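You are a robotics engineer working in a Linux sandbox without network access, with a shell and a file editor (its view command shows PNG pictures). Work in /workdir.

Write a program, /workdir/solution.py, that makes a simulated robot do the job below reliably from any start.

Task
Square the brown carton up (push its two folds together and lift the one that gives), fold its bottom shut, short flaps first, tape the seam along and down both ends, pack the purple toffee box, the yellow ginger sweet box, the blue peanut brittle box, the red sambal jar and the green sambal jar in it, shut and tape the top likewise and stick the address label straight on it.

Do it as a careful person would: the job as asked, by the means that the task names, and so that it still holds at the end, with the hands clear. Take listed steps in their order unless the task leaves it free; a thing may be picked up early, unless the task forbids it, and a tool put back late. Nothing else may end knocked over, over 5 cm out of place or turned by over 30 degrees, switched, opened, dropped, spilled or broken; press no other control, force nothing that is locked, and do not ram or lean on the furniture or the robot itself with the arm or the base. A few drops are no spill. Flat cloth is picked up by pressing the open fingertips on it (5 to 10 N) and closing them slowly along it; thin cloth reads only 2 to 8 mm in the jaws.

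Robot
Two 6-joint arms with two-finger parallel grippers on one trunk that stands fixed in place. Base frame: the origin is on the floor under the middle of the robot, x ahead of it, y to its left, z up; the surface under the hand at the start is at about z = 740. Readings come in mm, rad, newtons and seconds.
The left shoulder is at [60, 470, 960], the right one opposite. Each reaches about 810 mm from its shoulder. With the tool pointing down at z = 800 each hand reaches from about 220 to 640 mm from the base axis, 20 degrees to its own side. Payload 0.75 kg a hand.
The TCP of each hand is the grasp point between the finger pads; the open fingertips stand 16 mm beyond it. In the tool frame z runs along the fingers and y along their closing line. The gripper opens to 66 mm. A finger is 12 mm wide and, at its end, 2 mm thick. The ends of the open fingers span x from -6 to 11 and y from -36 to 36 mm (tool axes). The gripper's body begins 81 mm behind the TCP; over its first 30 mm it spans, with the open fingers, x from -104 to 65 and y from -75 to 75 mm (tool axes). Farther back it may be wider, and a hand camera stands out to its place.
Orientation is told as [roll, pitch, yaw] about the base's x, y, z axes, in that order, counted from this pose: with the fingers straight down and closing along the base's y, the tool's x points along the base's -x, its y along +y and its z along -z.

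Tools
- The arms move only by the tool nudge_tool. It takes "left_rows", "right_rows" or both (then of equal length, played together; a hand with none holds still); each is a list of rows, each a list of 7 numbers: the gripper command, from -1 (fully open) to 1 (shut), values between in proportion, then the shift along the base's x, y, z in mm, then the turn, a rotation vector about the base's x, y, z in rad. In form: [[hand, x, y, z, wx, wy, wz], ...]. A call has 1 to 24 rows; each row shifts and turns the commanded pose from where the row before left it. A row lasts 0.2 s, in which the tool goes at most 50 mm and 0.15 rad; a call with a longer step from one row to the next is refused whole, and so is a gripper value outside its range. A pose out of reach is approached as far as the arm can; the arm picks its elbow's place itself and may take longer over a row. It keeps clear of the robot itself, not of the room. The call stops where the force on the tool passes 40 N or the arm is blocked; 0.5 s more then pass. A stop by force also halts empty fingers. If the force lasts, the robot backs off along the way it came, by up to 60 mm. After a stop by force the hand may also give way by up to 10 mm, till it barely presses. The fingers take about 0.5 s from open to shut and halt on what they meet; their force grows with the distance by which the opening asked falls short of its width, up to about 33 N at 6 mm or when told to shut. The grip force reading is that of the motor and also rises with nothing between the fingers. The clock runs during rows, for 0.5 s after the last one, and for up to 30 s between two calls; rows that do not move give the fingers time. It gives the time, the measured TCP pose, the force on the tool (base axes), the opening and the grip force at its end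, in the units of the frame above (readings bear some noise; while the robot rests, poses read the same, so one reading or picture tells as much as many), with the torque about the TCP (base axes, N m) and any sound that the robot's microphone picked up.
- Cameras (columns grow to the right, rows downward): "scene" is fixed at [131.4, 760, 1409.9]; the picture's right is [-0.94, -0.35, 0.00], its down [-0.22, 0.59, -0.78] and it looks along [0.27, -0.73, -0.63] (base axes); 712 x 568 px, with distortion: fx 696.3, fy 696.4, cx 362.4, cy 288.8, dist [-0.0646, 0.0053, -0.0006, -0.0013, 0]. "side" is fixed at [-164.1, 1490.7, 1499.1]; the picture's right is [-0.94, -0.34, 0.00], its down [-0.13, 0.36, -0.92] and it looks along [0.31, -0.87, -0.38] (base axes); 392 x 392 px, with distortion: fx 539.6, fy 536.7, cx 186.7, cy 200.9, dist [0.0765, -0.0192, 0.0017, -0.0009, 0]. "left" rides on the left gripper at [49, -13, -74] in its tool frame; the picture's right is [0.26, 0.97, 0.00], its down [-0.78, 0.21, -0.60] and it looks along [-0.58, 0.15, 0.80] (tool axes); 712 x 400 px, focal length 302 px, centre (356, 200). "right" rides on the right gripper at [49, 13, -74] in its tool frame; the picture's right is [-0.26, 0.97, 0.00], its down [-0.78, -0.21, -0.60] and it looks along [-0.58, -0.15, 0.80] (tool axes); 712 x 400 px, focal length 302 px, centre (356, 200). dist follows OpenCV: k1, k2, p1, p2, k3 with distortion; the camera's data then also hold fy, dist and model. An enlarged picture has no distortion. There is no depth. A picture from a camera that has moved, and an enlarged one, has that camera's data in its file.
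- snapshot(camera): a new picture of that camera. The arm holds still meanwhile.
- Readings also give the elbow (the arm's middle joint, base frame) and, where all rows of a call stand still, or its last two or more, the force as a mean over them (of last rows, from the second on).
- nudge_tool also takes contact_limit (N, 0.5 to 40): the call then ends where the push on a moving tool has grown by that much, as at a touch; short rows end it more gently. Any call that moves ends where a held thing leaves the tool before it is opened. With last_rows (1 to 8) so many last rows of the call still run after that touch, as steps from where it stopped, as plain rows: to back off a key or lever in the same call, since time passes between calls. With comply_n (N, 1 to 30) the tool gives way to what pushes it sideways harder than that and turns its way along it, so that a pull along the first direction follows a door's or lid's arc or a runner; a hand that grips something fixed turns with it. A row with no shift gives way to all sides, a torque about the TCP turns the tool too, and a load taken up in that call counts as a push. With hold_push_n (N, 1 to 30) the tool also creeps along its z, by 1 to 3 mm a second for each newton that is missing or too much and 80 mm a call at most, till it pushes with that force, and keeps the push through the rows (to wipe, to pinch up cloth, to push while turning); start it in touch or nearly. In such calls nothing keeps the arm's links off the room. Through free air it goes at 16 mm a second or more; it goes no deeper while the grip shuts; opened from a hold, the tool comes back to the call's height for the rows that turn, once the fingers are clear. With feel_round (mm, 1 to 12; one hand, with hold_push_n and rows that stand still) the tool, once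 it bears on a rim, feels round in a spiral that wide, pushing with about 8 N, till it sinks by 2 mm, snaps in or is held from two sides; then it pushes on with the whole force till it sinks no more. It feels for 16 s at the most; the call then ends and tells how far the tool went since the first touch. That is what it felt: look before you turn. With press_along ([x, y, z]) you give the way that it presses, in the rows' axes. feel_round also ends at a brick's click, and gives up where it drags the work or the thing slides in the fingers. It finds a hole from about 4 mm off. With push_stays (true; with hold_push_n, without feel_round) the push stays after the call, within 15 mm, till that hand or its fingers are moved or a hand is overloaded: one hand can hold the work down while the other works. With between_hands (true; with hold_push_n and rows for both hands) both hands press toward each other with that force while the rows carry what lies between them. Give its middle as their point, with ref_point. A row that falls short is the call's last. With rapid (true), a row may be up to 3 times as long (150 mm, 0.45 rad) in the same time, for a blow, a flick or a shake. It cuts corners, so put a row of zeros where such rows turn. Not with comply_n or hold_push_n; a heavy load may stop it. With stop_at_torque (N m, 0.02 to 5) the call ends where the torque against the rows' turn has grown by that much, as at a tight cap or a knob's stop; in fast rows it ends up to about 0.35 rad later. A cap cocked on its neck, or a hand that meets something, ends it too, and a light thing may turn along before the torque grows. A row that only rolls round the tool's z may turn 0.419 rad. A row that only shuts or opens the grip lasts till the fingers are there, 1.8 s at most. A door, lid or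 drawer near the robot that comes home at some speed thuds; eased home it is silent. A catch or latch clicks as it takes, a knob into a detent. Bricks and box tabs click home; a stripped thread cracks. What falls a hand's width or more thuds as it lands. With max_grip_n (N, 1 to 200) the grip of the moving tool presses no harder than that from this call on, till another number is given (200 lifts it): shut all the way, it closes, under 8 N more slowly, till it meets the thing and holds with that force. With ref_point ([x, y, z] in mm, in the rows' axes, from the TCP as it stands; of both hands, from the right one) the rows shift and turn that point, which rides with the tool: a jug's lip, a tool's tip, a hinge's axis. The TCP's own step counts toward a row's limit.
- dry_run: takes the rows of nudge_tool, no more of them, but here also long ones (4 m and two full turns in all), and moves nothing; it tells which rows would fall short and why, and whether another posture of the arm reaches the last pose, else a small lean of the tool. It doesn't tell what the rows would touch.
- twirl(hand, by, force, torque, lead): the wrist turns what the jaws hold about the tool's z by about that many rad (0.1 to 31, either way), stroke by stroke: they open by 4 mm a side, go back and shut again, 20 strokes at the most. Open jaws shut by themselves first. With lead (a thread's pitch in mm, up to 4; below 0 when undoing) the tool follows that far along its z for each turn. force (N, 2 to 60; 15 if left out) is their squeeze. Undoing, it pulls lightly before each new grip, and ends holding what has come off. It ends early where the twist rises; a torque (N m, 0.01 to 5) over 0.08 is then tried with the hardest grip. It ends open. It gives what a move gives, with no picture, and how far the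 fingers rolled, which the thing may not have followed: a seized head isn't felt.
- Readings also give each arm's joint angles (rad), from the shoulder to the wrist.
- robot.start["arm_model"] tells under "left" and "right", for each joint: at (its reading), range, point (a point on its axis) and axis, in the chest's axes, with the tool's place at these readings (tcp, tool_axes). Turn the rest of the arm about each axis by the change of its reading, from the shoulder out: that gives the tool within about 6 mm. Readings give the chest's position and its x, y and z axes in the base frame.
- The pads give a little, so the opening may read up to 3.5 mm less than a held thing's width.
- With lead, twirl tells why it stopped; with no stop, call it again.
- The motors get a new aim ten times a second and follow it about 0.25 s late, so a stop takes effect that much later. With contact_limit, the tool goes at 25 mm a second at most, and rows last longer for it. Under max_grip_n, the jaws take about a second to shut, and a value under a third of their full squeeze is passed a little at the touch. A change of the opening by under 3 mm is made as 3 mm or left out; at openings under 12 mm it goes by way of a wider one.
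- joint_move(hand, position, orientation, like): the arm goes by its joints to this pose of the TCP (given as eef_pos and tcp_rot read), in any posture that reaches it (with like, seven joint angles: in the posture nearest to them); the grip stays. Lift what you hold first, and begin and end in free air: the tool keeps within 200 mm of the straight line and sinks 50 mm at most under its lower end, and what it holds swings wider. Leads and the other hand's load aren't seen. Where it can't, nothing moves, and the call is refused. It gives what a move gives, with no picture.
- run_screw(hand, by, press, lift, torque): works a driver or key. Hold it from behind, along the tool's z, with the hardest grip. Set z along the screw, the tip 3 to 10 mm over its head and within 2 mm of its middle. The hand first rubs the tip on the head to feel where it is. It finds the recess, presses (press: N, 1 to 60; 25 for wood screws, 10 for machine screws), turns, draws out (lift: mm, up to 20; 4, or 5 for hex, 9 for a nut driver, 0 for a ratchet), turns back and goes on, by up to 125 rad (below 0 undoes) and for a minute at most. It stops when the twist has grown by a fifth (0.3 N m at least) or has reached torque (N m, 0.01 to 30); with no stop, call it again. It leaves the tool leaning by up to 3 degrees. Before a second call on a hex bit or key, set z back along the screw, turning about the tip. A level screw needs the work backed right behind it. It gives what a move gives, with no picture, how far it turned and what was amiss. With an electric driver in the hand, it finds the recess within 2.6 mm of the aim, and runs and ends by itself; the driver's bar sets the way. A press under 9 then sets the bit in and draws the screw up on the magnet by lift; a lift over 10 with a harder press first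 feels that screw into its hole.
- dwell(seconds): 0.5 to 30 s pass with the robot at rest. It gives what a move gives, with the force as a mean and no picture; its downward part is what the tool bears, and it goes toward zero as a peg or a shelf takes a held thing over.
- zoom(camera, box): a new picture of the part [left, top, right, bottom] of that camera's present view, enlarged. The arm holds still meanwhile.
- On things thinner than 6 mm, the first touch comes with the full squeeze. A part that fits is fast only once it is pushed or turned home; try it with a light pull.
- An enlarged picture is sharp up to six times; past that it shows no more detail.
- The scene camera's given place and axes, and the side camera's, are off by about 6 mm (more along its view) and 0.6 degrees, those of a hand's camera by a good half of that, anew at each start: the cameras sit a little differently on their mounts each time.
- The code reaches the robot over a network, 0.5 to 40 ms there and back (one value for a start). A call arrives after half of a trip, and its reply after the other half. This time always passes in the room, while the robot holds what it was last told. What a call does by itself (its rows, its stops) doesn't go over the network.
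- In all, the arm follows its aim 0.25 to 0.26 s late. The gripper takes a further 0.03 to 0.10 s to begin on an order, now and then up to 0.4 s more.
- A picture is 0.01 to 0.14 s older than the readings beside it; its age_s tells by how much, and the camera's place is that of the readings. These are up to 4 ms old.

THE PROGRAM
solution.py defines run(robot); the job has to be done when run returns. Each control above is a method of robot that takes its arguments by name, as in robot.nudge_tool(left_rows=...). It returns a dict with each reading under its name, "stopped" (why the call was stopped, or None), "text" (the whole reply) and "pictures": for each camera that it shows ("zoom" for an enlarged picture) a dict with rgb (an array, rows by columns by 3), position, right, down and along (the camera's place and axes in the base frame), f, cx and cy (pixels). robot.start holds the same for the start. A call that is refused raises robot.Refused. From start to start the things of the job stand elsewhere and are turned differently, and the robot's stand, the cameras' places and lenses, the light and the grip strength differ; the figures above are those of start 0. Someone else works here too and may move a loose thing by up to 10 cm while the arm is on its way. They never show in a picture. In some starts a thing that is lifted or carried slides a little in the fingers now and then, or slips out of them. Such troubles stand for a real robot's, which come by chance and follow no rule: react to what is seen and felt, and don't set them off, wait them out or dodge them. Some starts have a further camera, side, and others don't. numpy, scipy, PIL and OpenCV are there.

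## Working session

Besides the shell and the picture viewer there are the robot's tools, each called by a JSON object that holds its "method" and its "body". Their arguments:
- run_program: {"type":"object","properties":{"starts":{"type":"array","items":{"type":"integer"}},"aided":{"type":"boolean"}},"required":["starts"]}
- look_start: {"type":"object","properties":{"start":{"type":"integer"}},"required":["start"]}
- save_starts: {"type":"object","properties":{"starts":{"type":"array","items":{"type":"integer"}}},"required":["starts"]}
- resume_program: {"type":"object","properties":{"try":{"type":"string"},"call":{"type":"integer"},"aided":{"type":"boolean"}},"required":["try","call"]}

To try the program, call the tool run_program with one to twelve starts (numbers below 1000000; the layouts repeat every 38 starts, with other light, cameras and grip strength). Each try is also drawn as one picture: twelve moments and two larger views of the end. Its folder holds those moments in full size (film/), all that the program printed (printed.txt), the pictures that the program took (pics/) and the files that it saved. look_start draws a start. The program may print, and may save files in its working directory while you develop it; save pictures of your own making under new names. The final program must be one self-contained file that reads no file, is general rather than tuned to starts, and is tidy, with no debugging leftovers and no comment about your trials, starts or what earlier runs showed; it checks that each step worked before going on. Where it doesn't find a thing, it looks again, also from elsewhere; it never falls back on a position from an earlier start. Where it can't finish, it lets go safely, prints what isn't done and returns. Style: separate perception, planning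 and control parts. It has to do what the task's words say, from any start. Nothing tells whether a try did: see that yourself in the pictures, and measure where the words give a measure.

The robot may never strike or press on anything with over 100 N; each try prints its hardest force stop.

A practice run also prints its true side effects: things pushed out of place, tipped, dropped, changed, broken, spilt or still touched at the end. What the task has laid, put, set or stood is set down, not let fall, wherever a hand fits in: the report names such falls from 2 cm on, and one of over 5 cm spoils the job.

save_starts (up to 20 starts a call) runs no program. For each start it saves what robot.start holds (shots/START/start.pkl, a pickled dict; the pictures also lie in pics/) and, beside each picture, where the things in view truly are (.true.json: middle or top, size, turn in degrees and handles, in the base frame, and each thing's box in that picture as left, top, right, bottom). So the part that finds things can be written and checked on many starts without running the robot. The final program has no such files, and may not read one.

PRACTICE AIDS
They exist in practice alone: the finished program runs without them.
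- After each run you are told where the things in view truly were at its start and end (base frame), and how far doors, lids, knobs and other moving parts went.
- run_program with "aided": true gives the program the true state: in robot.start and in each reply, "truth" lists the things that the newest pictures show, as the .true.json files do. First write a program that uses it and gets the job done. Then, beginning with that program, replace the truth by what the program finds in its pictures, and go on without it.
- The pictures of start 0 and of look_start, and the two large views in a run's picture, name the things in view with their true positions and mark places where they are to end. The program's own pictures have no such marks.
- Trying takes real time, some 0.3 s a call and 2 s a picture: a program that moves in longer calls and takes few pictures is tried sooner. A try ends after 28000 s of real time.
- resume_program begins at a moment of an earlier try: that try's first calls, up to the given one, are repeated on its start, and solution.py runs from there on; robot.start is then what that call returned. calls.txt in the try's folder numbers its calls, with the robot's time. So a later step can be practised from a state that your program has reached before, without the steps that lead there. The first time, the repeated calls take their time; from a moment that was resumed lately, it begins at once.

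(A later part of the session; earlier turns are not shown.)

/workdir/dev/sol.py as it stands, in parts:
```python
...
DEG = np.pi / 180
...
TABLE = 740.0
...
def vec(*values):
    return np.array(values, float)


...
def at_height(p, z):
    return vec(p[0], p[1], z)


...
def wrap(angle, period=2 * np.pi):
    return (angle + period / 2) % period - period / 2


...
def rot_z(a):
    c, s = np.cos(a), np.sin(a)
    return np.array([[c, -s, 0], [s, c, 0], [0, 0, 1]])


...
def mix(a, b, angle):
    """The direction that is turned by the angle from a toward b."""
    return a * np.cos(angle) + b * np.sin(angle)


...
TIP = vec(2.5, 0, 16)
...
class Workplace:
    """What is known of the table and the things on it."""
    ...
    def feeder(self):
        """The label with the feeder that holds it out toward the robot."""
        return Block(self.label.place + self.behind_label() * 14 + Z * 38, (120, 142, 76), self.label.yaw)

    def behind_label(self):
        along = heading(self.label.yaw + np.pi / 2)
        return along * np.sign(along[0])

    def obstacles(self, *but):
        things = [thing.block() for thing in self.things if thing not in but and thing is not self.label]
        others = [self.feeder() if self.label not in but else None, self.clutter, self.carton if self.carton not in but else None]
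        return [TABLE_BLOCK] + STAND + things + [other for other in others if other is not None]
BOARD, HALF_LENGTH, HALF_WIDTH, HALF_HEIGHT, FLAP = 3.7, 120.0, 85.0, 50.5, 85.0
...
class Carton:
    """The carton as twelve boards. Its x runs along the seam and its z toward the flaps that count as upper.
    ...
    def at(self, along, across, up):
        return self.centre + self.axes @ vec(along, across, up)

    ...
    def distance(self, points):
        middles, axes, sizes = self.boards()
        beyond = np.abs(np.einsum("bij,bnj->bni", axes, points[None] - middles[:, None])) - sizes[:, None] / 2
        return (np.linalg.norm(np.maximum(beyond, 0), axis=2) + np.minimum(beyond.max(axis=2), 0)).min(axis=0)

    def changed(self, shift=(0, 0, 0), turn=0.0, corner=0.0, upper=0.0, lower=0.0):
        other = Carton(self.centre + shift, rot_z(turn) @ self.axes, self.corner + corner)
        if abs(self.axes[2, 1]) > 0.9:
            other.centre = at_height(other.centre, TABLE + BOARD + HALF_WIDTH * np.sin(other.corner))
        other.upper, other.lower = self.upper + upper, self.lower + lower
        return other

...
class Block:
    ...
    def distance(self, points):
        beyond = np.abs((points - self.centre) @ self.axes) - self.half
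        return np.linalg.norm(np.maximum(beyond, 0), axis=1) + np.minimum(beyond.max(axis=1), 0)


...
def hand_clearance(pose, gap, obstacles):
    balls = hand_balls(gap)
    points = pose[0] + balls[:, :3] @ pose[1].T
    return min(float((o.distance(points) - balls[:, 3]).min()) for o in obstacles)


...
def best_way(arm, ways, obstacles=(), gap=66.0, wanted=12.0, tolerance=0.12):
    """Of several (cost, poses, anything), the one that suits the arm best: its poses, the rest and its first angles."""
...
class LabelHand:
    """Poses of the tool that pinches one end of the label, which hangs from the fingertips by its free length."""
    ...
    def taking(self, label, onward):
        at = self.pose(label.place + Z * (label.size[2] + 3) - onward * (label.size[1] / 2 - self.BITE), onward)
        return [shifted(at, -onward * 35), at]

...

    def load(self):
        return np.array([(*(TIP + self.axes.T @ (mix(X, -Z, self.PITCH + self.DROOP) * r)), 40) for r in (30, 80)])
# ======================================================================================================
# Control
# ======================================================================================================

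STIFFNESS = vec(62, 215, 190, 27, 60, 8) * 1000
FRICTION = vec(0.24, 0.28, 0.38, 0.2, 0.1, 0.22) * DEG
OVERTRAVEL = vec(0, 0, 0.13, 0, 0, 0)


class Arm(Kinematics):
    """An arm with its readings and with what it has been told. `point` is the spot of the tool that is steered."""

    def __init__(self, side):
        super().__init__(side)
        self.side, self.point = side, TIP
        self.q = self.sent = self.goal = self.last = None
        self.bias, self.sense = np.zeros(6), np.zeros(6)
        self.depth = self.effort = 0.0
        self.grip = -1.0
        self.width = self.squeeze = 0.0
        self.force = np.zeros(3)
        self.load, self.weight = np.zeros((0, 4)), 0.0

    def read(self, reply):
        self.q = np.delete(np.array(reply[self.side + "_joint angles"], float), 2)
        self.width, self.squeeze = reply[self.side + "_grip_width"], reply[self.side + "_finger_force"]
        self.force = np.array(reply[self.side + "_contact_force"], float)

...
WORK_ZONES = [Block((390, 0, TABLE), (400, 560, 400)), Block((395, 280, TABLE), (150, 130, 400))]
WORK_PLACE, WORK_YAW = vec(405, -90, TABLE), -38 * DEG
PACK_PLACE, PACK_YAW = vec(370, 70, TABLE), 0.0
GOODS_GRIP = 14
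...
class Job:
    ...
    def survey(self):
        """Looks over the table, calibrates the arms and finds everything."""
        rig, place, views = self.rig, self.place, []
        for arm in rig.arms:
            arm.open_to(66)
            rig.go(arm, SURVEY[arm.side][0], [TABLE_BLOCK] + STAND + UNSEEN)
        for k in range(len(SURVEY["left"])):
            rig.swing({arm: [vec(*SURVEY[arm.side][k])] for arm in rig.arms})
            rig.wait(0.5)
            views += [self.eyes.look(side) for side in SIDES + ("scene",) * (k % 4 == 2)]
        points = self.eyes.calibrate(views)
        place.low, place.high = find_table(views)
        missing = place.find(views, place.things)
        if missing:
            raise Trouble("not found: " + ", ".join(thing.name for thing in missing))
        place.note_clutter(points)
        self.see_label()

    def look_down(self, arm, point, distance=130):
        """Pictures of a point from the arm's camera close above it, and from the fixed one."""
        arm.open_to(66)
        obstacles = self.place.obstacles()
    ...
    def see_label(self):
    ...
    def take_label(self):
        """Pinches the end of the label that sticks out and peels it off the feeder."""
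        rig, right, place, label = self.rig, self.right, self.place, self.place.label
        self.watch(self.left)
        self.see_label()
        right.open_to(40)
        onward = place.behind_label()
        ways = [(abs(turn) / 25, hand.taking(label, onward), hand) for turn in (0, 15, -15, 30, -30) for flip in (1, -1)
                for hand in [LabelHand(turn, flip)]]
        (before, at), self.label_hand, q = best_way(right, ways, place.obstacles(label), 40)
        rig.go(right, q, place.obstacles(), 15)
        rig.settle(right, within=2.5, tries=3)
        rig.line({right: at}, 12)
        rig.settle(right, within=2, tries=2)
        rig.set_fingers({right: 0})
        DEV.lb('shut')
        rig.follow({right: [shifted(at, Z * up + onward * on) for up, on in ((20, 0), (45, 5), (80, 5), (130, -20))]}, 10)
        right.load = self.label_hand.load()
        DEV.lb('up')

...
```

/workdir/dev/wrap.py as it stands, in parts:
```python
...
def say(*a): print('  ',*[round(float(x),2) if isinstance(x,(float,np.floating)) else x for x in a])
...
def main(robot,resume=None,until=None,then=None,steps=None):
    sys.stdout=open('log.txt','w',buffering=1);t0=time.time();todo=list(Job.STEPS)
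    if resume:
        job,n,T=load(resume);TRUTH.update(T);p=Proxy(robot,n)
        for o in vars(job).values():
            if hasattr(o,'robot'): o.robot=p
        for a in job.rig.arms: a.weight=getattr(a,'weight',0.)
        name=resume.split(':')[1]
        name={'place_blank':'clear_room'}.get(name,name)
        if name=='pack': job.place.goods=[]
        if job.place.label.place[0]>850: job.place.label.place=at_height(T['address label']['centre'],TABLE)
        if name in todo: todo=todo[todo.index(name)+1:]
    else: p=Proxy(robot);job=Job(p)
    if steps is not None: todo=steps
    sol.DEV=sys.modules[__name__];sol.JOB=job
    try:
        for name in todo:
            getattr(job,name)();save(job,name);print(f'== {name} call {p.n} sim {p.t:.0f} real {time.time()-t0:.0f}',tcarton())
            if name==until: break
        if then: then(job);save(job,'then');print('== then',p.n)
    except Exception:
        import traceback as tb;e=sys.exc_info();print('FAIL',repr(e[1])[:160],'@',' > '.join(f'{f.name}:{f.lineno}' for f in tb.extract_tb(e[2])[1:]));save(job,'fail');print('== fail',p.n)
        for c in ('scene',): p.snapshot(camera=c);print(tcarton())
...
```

```bash
cd /workdir; cat dev/scan_place.py dev/dry.py dev/lab.py; ls runs | tail -5; cat runs/092*/log.txt | head -30
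```

```text
from dry import *
import io,contextlib,re
def trial(x,y,yaw):
    o=''
    for up,steps in ((136,'shut_bottom tape'),(54,'shut_top tape stick_label')):
        j=setup('091_start26:tape_top');j.fake=23;Thing.found=0;j.label_hand=LabelHand(0,1);j.place.label.place=vec(730,-400,740);j.place.clutter=None
        for a in j.rig.arms: a.zero=np.zeros(6);a.q=vec(*WATCH[a.side]);a.goal=a.q.copy()
        j.place.carton=Carton(vec(x,y,740+up),rot_z(yaw*DEG),np.pi/2)
        for st in steps.split():
            b=io.StringIO()
            try:
                with contextlib.redirect_stdout(b): getattr(j,st)()
            except Trouble as e: o+=f' {st}:FAIL';continue
            t=b.getvalue();g=lambda k,f=min:f([float(v) for v in re.findall(k+r'(-?[\d.]+)',t)]+[0 if f is max else 999])
            o+=f" {st[-3:]}: e{g('ERR',max):.0f} mg{g('mg'):.2f} st{g(' st'):.0f} ap{g('apart'):.0f} |"
    print((x,y,yaw),o,flush=True)
for c in eval(sys.argv[1]): trial(*c)
"""kinematic dry run of steps from a saved job"""
import sys;sys.path.insert(0,'/workdir/dev')
import wrap,sol
from wrap import *
class Dry:
    def __getattr__(s,k): return lambda *a,**kw:None
def setup(spec,quiet=False):
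    job,n,T=load(spec);sol.DEV=Dry();sol.JOB=job;rig=job.rig;rig.calls=0;job.fake=3
    def play(self,ways,pace,**o):
        self.calls+=1
    def report(arms,tag,err=0):
        c=job.place.carton;o=tag
        for a in arms:
            pts,r=arm_balls(a,a.q);body=slice(10,21)
            cl=(c.distance(pts)-r) if c else np.zeros(len(r))+99
            ot=rig.other(a)
            o+=f" {a.side[0]} q{(a.q/DEG).round().astype(int)} mg{joint_margin(a.q):.2f} body{cl[body].min():.0f} link{cl[-6:].min():.0f} st{arm_clearance(a,a.q,STAND):.0f} ob{arm_clearance(a,a.q,job.place.obstacles(c,job.place.gun)[3:]):.0f}"
        o+=f" apart{arm_clearance(rig.left,rig.left.q,[Block((0,0,-9000),(1,1,1))],arm_balls(rig.right,rig.right.q))+10:.0f}"+(f' ERR{err:.0f}' if err>2 else '')
        if not quiet or err>2: print(o)
    def follow(self,paths,pace=25,push=None,brace=None,learn=True,**o):
        self.calls+=1;err=0
        for a,ps in paths.items():
            for p in ps:
                a.goal=a.nearest(a.goal,p,a.point);g=a.pose(a.goal);err=max(err,norm(g[0]+g[1]@a.point-p[0]-p[1]@a.point),norm(rotvec(g[1]@p[1].T))/DEG)
            a.q=a.goal.copy();a.width=(1-a.grip)*33
        report(paths,'f',err)
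    def swing(self,ways,pace=46):
        self.calls+=1
        for a,w in ways.items(): a.goal=np.array(w[-1]);a.q=a.goal.copy();a.width=(1-a.grip)*33
        report(ways,f's{len(w)}')
    def fingers(self,gaps,newtons=200):
        for a,g in gaps.items(): a.open_to(g);a.width=max(g,job.fake)
    Rig.play=play;Rig.follow=follow;Rig.swing=swing;Rig.set_fingers=fingers;Rig.wait=lambda s,t:None
    Job.see_carton=lambda s,**k:s.place.carton
    Eyes.look=lambda s,c:None;Thing.locate=lambda s,*a:True;Carton.fitted=lambda s,*a,**k:s;sol.find_gun_seat=lambda *a:gun_seat(46*DEG)
    for a in rig.arms: a.q=a.goal.copy();a.weight=getattr(a,'weight',0.)
    return job
from wrap import *
L=pickle.load(open('layouts.pkl','rb'))
def views_of(s):
    views,err,pts=pickle.load(open(f'sv{s}.pkl','rb'))
    gains={src:white_balance([v for v in views if v.source==src]) for src in ('scene',)+SIDES}
    for v in views:
        v.colours=sort_colours(v.rgb*gains[v.source])
    return views
088_start26
089_start26
090_start26
091_start26
092_start26
   label [ 685.1 -243.3  740. ] -89.6 (np.float64(16828.0), np.float64(0.9986588014541165))
  shut R [ 645 -245  830] [ -5   1 -12] [-2 -2  8] w0.0 [ 688 -250  826] -90.0 0 [815.0, 836.0]  [ 711 -250  777] 
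  up R [ 619 -244  937] [ 1  0 11] [ 3  2 -1] w0.0 [ 649 -250  903] -90.0 48 [863.0, 944.0]  [ 711 -250  777] 
== take_label call 630 sim 822 real 31 T[363, -152, 792] 146/90 w88,88 B 90~ 90~ 90~ 90 T 90 90 90 90
   M[403 -72 794] yaw-35 cor90 up[90 90 90 90] lo[90 90 90 90] sh0.99 | T[363, -152, 792] 146/90 w88,88 B 90~ 90~ 90~ 90 T 90 90 90 90
  near R [ 388 -113  935] [ 1  0 -2] [0 1 1] w0.0 [ 365 -101  902] 54.0 48 [862.0, 942.0]  [ 711 -250  777] 
  touch R [ 400 -121  902] [ 2 -2  0] [-3 -2  0] w0.0 [ 371 -105  877] 54.0 36 [844.0, 910.0]  [ 711 -250  777] 
  flat R [ 413 -130  859] [ 1 -2 -5] [-6 -3  5] w0.0 [ 378 -109  855] 55.0 1 [844.0, 866.0]  [ 711 -250  777] 
  held R [ 414 -130  859] [ 0 -1 -5] [-4 -2  4] w0.0 [ 379 -109  855] 55.0 0 [844.0, 866.0]  [ 711 -250  777] 
  open R [ 413 -129  859] [ 2 -3 -5] [ 0 -1  0] w14.0 [ 380 -110  852] 55.0 0 [844.0, 860.0]  [ 711 -250  777] 
  10 R [ 424 -138  853] [-2  1  4] [-5 -1  1] w14.0 [ 381 -111  847] 55.0 0 [844.0, 849.0]  [ 711 -250  777] 
  25 R [ 435 -146  856] [0 0 1] [-4 -2  0] w14.0 [ 381 -111  846] 55.0 0 [844.0, 849.0]  [ 711 -250  777] 
  50 R [ 456 -160  857] [0 0 0] [-5 -2  0] w14.0 [ 381 -111  846] 55.0 0 [844.0, 848.0]  [ 711 -250  777] 
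  46 R [ 417 -134  846] [0 1 2] [ 2  1 15] w0.0 [ 381 -111  845] 55.0 0 [844.0, 845.0]  [ 711 -250  777] 
  28 R [ 402 -125  845] [0 2 3] [ 2 -1 14] w0.0 [ 381 -111  845] 55.0 0 [844.0, 845.0]  [ 711 -250  777] 
  10 R [ 385 -113  852] [ 2  1 -4] [-8 -2 23] w0.0 [ 381 -111  845] 55.0 0 [844.0, 845.0]  [ 711 -250  777] 
  end R [ 330 -499 1088] [ 1 -4 -1] [3 1 1] w65.9 [ 381 -111  845] 55.0 0 [844.0, 845.0]  [ 711 -250  777] 
== stick_label call 687 sim 886 real 181 T[364, -152, 792] 147/90 w88~,88~ B 90~ 90~ 90~ 90~ T 90~ 90~ 90~ 90~
```

```bash
cd /workdir/dev; python3 -c "
import pickle,numpy as np
L=pickle.load(open('layouts.pkl','rb'))
print(type(L)); k=list(L)[0]; print(L[k].keys() if hasattr(L[k],'keys') else L[k])
for s in L:
    T=L[s]
    f=lambda n:'%4d %4d %4d'%(*T[n]['centre'][:2],T[n]['yaw']) if n in T else '   ?'
    print(s,f('address label'),'|',f('label feeder'),'|',f('red tape gun'),'|',f('brown carton'),'|',[ (n[:14],[int(x) for x in T[n]['centre'][:2]]) for n in T if not any(w in n for w in ('carton','label','gun','box','jar'))])
"
```

```text
<class 'dict'>
dict_keys(['brown carton', 'purple toffee box', 'brown carton inside', 'yellow ginger sweet box', 'blue peanut brittle box', 'red sambal jar', 'green sambal jar', 'address label', 'brown carton left wall', 'brown carton front bottom flap', 'brown carton left bottom flap', 'brown carton back wall', 'brown carton back bottom flap', 'brown carton front top flap', 'brown carton left top flap', 'brown carton back top flap'])
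0  585 -350  -90 |    ? |    ? |  365  -15  -90 | []
1  737 -315 -116 |    ? |    ? |  455 -108  -71 | []
2  631 -363  -82 |    ? |    ? |  337  -20  -61 | []
3  623 -304 -113 |    ? |    ? |  414   -7  -85 | []
4  715 -410 -106 |    ? |    ? |  393  -76  -79 | []
5  699 -217  -97 |    ? |    ? |  384   76  -90 | []
6  676 -249 -113 |    ? |    ? |  424   54  -89 | []
7  726 -375 -120 |    ? |    ? |  372 -102  -96 | []
8  585 -250  -90 |    ? |    ? |  365   85  -90 | []
9  611 -388 -126 |    ? |    ? |  270  -83  -71 | []
10  710 -342  -57 |    ? |    ? |  404  -87 -121 | []
11  660 -364 -123 |    ? |    ? |  439 -113 -110 | []
12  622 -428  -97 |    ? |    ? |  282  -74  -85 | []
13  588 -410  -89 |  614 -409  -89 |  367 -561  -12 |  359  -17  -79 | []
14  585 -300  -90 |    ? |    ? |  365   35  -90 | []
15  713 -378  -56 |    ? |    ? |  392  -96  -87 | []
16  662 -294 -115 |    ? |    ? |  381   31 -105 | []
17  656 -359  -58 |    ? |    ? |  333  -27  -74 | []
18  640 -343  -70 |    ? |    ? |  328  -35  -93 | []
19  729 -443  -57 |    ? |    ? |  441  -87  -94 | []
20  710 -319  -64 |    ? |    ? |  408   31 -101 | []
21  585 -250  -90 |    ? |    ? |  391   25  -96 | []
22  585 -300  -90 |    ? |    ? |  365   35  -90 | []
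23  696 -339  -60 |    ? |    ? |  420  -36  -76 | []
24  650 -203 -101 |    ? |  496 -403   -9 |  363   60  -76 | []
25  585 -200  -90 |    ? |    ? |  365  135  -90 | []
26  685 -250  -90 |    ? |    ? |  465   85  -90 | []
27  738 -374  -90 |    ? |    ? |  339   -8  -89 | []
28  673 -350 -116 |    ? |    ? |  413  -22 -115 | []
29  635 -300  -90 |    ? |    ? |  415   35  -90 | []
30  615 -385 -114 |    ? |    ? |  384  -43  -93 | []
31  645 -306 -123 |    ? |    ? |  345   25  -93 | []
32  684 -312  -99 |    ? |  429 -476   29 |  382  -41  -84 | []
33  664 -318  -76 |    ? |    ? |  412  -54 -108 | []
34  591 -283  -93 |    ? |    ? |  388   52 -114 | []
35  673 -199 -107 |    ? |    ? |  376  137  -72 | []
36  618 -253  -85 |    ? |    ? |  413   -6 -103 | []
37  618 -354  -81 |    ? |    ? |  315  -52  -91 | []
```

```bash
cd /workdir/dev; cat > t6.py <<'E'
from lab import *
P=[(405,-90),(390,-80),(375,-70),(390,-45),(372,-45),(355,-50),(355,-25)]
for s in L:
    T=L[s]['address label'];w=Workplace();w.label.place=at_height(T['centre'],TABLE);w.label.yaw=T['yaw']*DEG
    o=''
    for p in P:
        c=Carton(at_height(p,TABLE+54),rot_z(WORK_YAW),np.pi/2);c.upper[:]=c.lower[:]=np.pi/2
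        far=np.array([c.at(a,b,-20) for a in (124,170,215) for b in (-40,0,40)]+[c.at(124,b,-20) for b in (-89,89)])
        g=w.feeder().distance(far).min()
        h=[min(hand_clearance(q,40,[c]) for q in LabelHand(t,1).taking(w.label,w.behind_label())) for t in (0,15,-15,30,-30)]
        o+=f' | {g:4.0f} {h[0]:4.0f} {max(h):4.0f}'
        if p==P[0] and min(g,h[0])>25: break
    else: print(s,T['centre'][:2],T['yaw'],o)
E
python3 t6.py
```

```text
3 [623.0, -304.0] -113.0  |   20  -21   13 |   37  -18   24 |   55   -2   38 |   60   16   47 |   72   20   55 |   82   26   62 |   98   46   79
5 [699.0, -217.0] -97.0  |   45   -9   31 |   62    9   45 |   78   27   61 |   66   30   65 |   84   44   78 |  100   51   88 |  104   59  103
6 [676.0, -249.0] -113.0  |   37  -17   -3 |   54  -13   15 |   72    5   33 |   68    9   36 |   85   23   50 |   98   33   57 |  108   47   74
8 [585.0, -250.0] -90.0  |  -32   -4   20 |  -22    3   28 |  -12    3   35 |   -7   10   57 |   11    7   56 |    8   11   53 |   28   25   76
9 [611.0, -388.0] -126.0  |   72   14   47 |   90   26   60 |  108   40   75 |  117   60   91 |  128   60   97 |  136   57  101 |  154   72  122
11 [660.0, -364.0] -123.0  |   93   21   56 |  111   39   70 |  129   50   85 |  132   54   98 |  148   59  109 |  157   64  110 |  173   75  133
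14 [585.0, -300.0] -90.0  |  -14   10   61 |   -4   19   71 |   10   24   80 |   31   48  104 |   33   47  104 |   38   45   99 |   58   68  123
16 [662.0, -294.0] -115.0  |   44  -16   14 |   62    2   30 |   80   20   47 |   85   24   61 |   99   38   69 |  108   47   75 |  125   53   95
21 [585.0, -250.0] -90.0  |  -32   -4   20 |  -22    3   28 |  -12    3   35 |   -7   10   57 |   11    7   56 |    8   11   53 |   28   25   76
22 [585.0, -300.0] -90.0  |  -14   10   61 |   -4   19   71 |   10   24   80 |   31   48  104 |   33   47  104 |   38   45   99 |   58   68  123
24 [650.0, -203.0] -101.0  |   -5  -17  -16 |   12  -17   -8 |   29  -20   10 |   19  -24   17 |   36  -10   28 |   52    0   38 |   57   16   52
25 [585.0, -200.0] -90.0  |  -34  -19  -16 |  -34  -22   -6 |  -31  -17    6 |  -31   -4   18 |  -13   -9   17 |  -11   -7   15 |    4    4   32
26 [685.0, -250.0] -90.0  |   29   14   49 |   45   32   65 |   62   50   82 |   62   57   86 |   76   66   99 |   88   68  109 |  102   83  124
29 [635.0, -300.0] -90.0  |   18   16   62 |   33   30   73 |   50   46   87 |   53   55  106 |   69   64  110 |   79   73  112 |   93   90  134
31 [645.0, -306.0] -123.0  |   46  -21   -4 |   63   -8   11 |   81    9   28 |   85   13   43 |  100   27   51 |  109   38   57 |  125   48   77
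34 [591.0, -283.0] -93.0  |  -14    4   39 |    1    4   49 |   17    8   55 |   11   24   80 |   23   25   78 |   38   29   75 |   49   47   99
35 [673.0, -199.0] -107.0  |   16  -24  -15 |   33  -17   -6 |   51  -21   11 |   44  -17   15 |   61   -3   29 |   76    7   40 |   83   23   55
36 [618.0, -253.0] -85.0  |  -16    3   34 |   -2    5   43 |   12   16   54 |   20   21   74 |   25   29   77 |   35   38   78 |   52   53  100
```

```bash
cd /workdir; python3 - <<'E'
import re
def sub(f,a,b,n=1):
    s=open(f).read(); assert a in s,(f,a); open(f,'w').write(s.replace(a,b) if n==0 else s.replace(a,b,n))
sub('src/32_hands.py','''    def load(self):
        return np.array([(*(TIP + self.axes.T @ (mix(X, -Z, self.PITCH + self.DROOP) * r)), 40) for r in (30, 80)])''','''    def load(self):
        return np.array([(*(TIP + self.axes.T @ (mix(X, -Z, self.PITCH + self.DROOP) * r)), 40) for r in (30, 80)])


def label_ways(place):
    """Ways, as (cost, [before, at], hand), to the end of the label that sticks out of the feeder."""
    return [(abs(turn) / 25, hand.taking(place.label, place.behind_label()), hand) for turn in (0, 15, -15, 30, -30)
            for flip in (1, -1) for hand in [LabelHand(turn, flip)]]


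WORK_PLACES = [vec(x, y, TABLE) for x, y in ((405, -90), (390, -80), (375, -70), (390, -45), (372, -45), (360, -25))]
WORK_YAW = -38 * DEG


def choose_work_place(place):
    """The first place for shutting the carton at which the tape gun and the hand that takes the label have room."""
    def room(point):
        carton = Carton(point + Z * (HALF_HEIGHT + BOARD), rot_z(WORK_YAW), np.pi / 2).changed(upper=np.pi / 2, lower=np.pi / 2)
        gun = np.array([carton.at(along, across, -20) for along in (124, 170, 215) for across in (-40, 0, 40)])
        hand = max(min(hand_clearance(pose, 40, [carton]) for pose in poses) for _, poses, _ in label_ways(place))
        return min(place.feeder().distance(gun).min(), hand - 15, 15)

    return max(WORK_PLACES, key=room)
''')
sub('src/50_job.py','WORK_PLACE, WORK_YAW = vec(405, -90, TABLE), -38 * DEG\n','')
sub('src/50_job.py','''        self.see_label()

    def look_down''','''        self.see_label()
        self.work = choose_work_place(place)
        DEV.say('work', self.work, place.low, place.high)

    def look_down''')
sub('src/54_flaps.py','WORK_PLACE','self.work',0)
sub('src/58_move.py','WORK_PLACE','self.work',0)
sub('src/62_label.py','''        ways = [(abs(turn) / 25, hand.taking(label, onward), hand) for turn in (0, 15, -15, 30, -30) for flip in (1, -1)
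                for hand in [LabelHand(turn, flip)]]
        (before, at), self.label_hand, q = best_way(right, ways, place.obstacles(label), 40)''','''        (before, at), self.label_hand, q = best_way(right, label_ways(place), place.obstacles(label), 40)''')
sub('dev/wrap.py',"        name=resume.split(':')[1]\n","        name=resume.split(':')[1]\n        if not hasattr(job,'work'): job.work=WORK_PLACES[0]\n")
E
bash dev/r.sh ""; cd dev; python3 - <<'E'
from lab import *
for s in L:
    T=L[s]['address label'];w=Workplace();w.label.place=at_height(T['centre'],TABLE);w.label.yaw=T['yaw']*DEG
    print(s,choose_work_place(w)[:2],end='; ')
E
cp sol.py /tmp/sol_scan.py; (nohup python3 scan_place.py "[(x,y,a) for a in (-38,-46,-54) for x in (355,375) for y in (-45,-25,-5)]" > /tmp/scan1.txt 2>&1 &) ; cat ../solution.py
```

```text
0 [405. -90.]; 1 [405. -90.]; 2 [405. -90.]; 3 [390. -80.]; 4 [405. -90.]; 5 [405. -90.]; 6 [375. -70.]; 7 [405. -90.]; 8 [360. -25.]; 9 [405. -90.]; 10 [405. -90.]; 11 [405. -90.]; 12 [405. -90.]; 13 [405. -90.]; 14 [390. -45.]; 15 [405. -90.]; 16 [390. -80.]; 17 [405. -90.]; 18 [405. -90.]; 19 [405. -90.]; 20 [405. -90.]; 21 [360. -25.]; 22 [390. -45.]; 23 [405. -90.]; 24 [360. -25.]; 25 [360. -25.]; 26 [405. -90.]; 27 [405. -90.]; 28 [405. -90.]; 29 [405. -90.]; 30 [405. -90.]; 31 [390. -45.]; 32 [405. -90.]; 33 [405. -90.]; 34 [375. -70.]; 35 [360. -25.]; 36 [390. -45.]; 37 [405. -90.]; import sys,os;sys.path.insert(0,'/workdir/dev')
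from wrap import *
def run(robot):
    s=os.getcwd().split('_')[-1];spec=[x for x in "".split() if glob.glob(f'/workdir/runs/{x.split(":")[0]}_{s}')]
    main(robot,resume=spec[0].replace(':',f'_{s}:') if spec else None,until="" or None)
```

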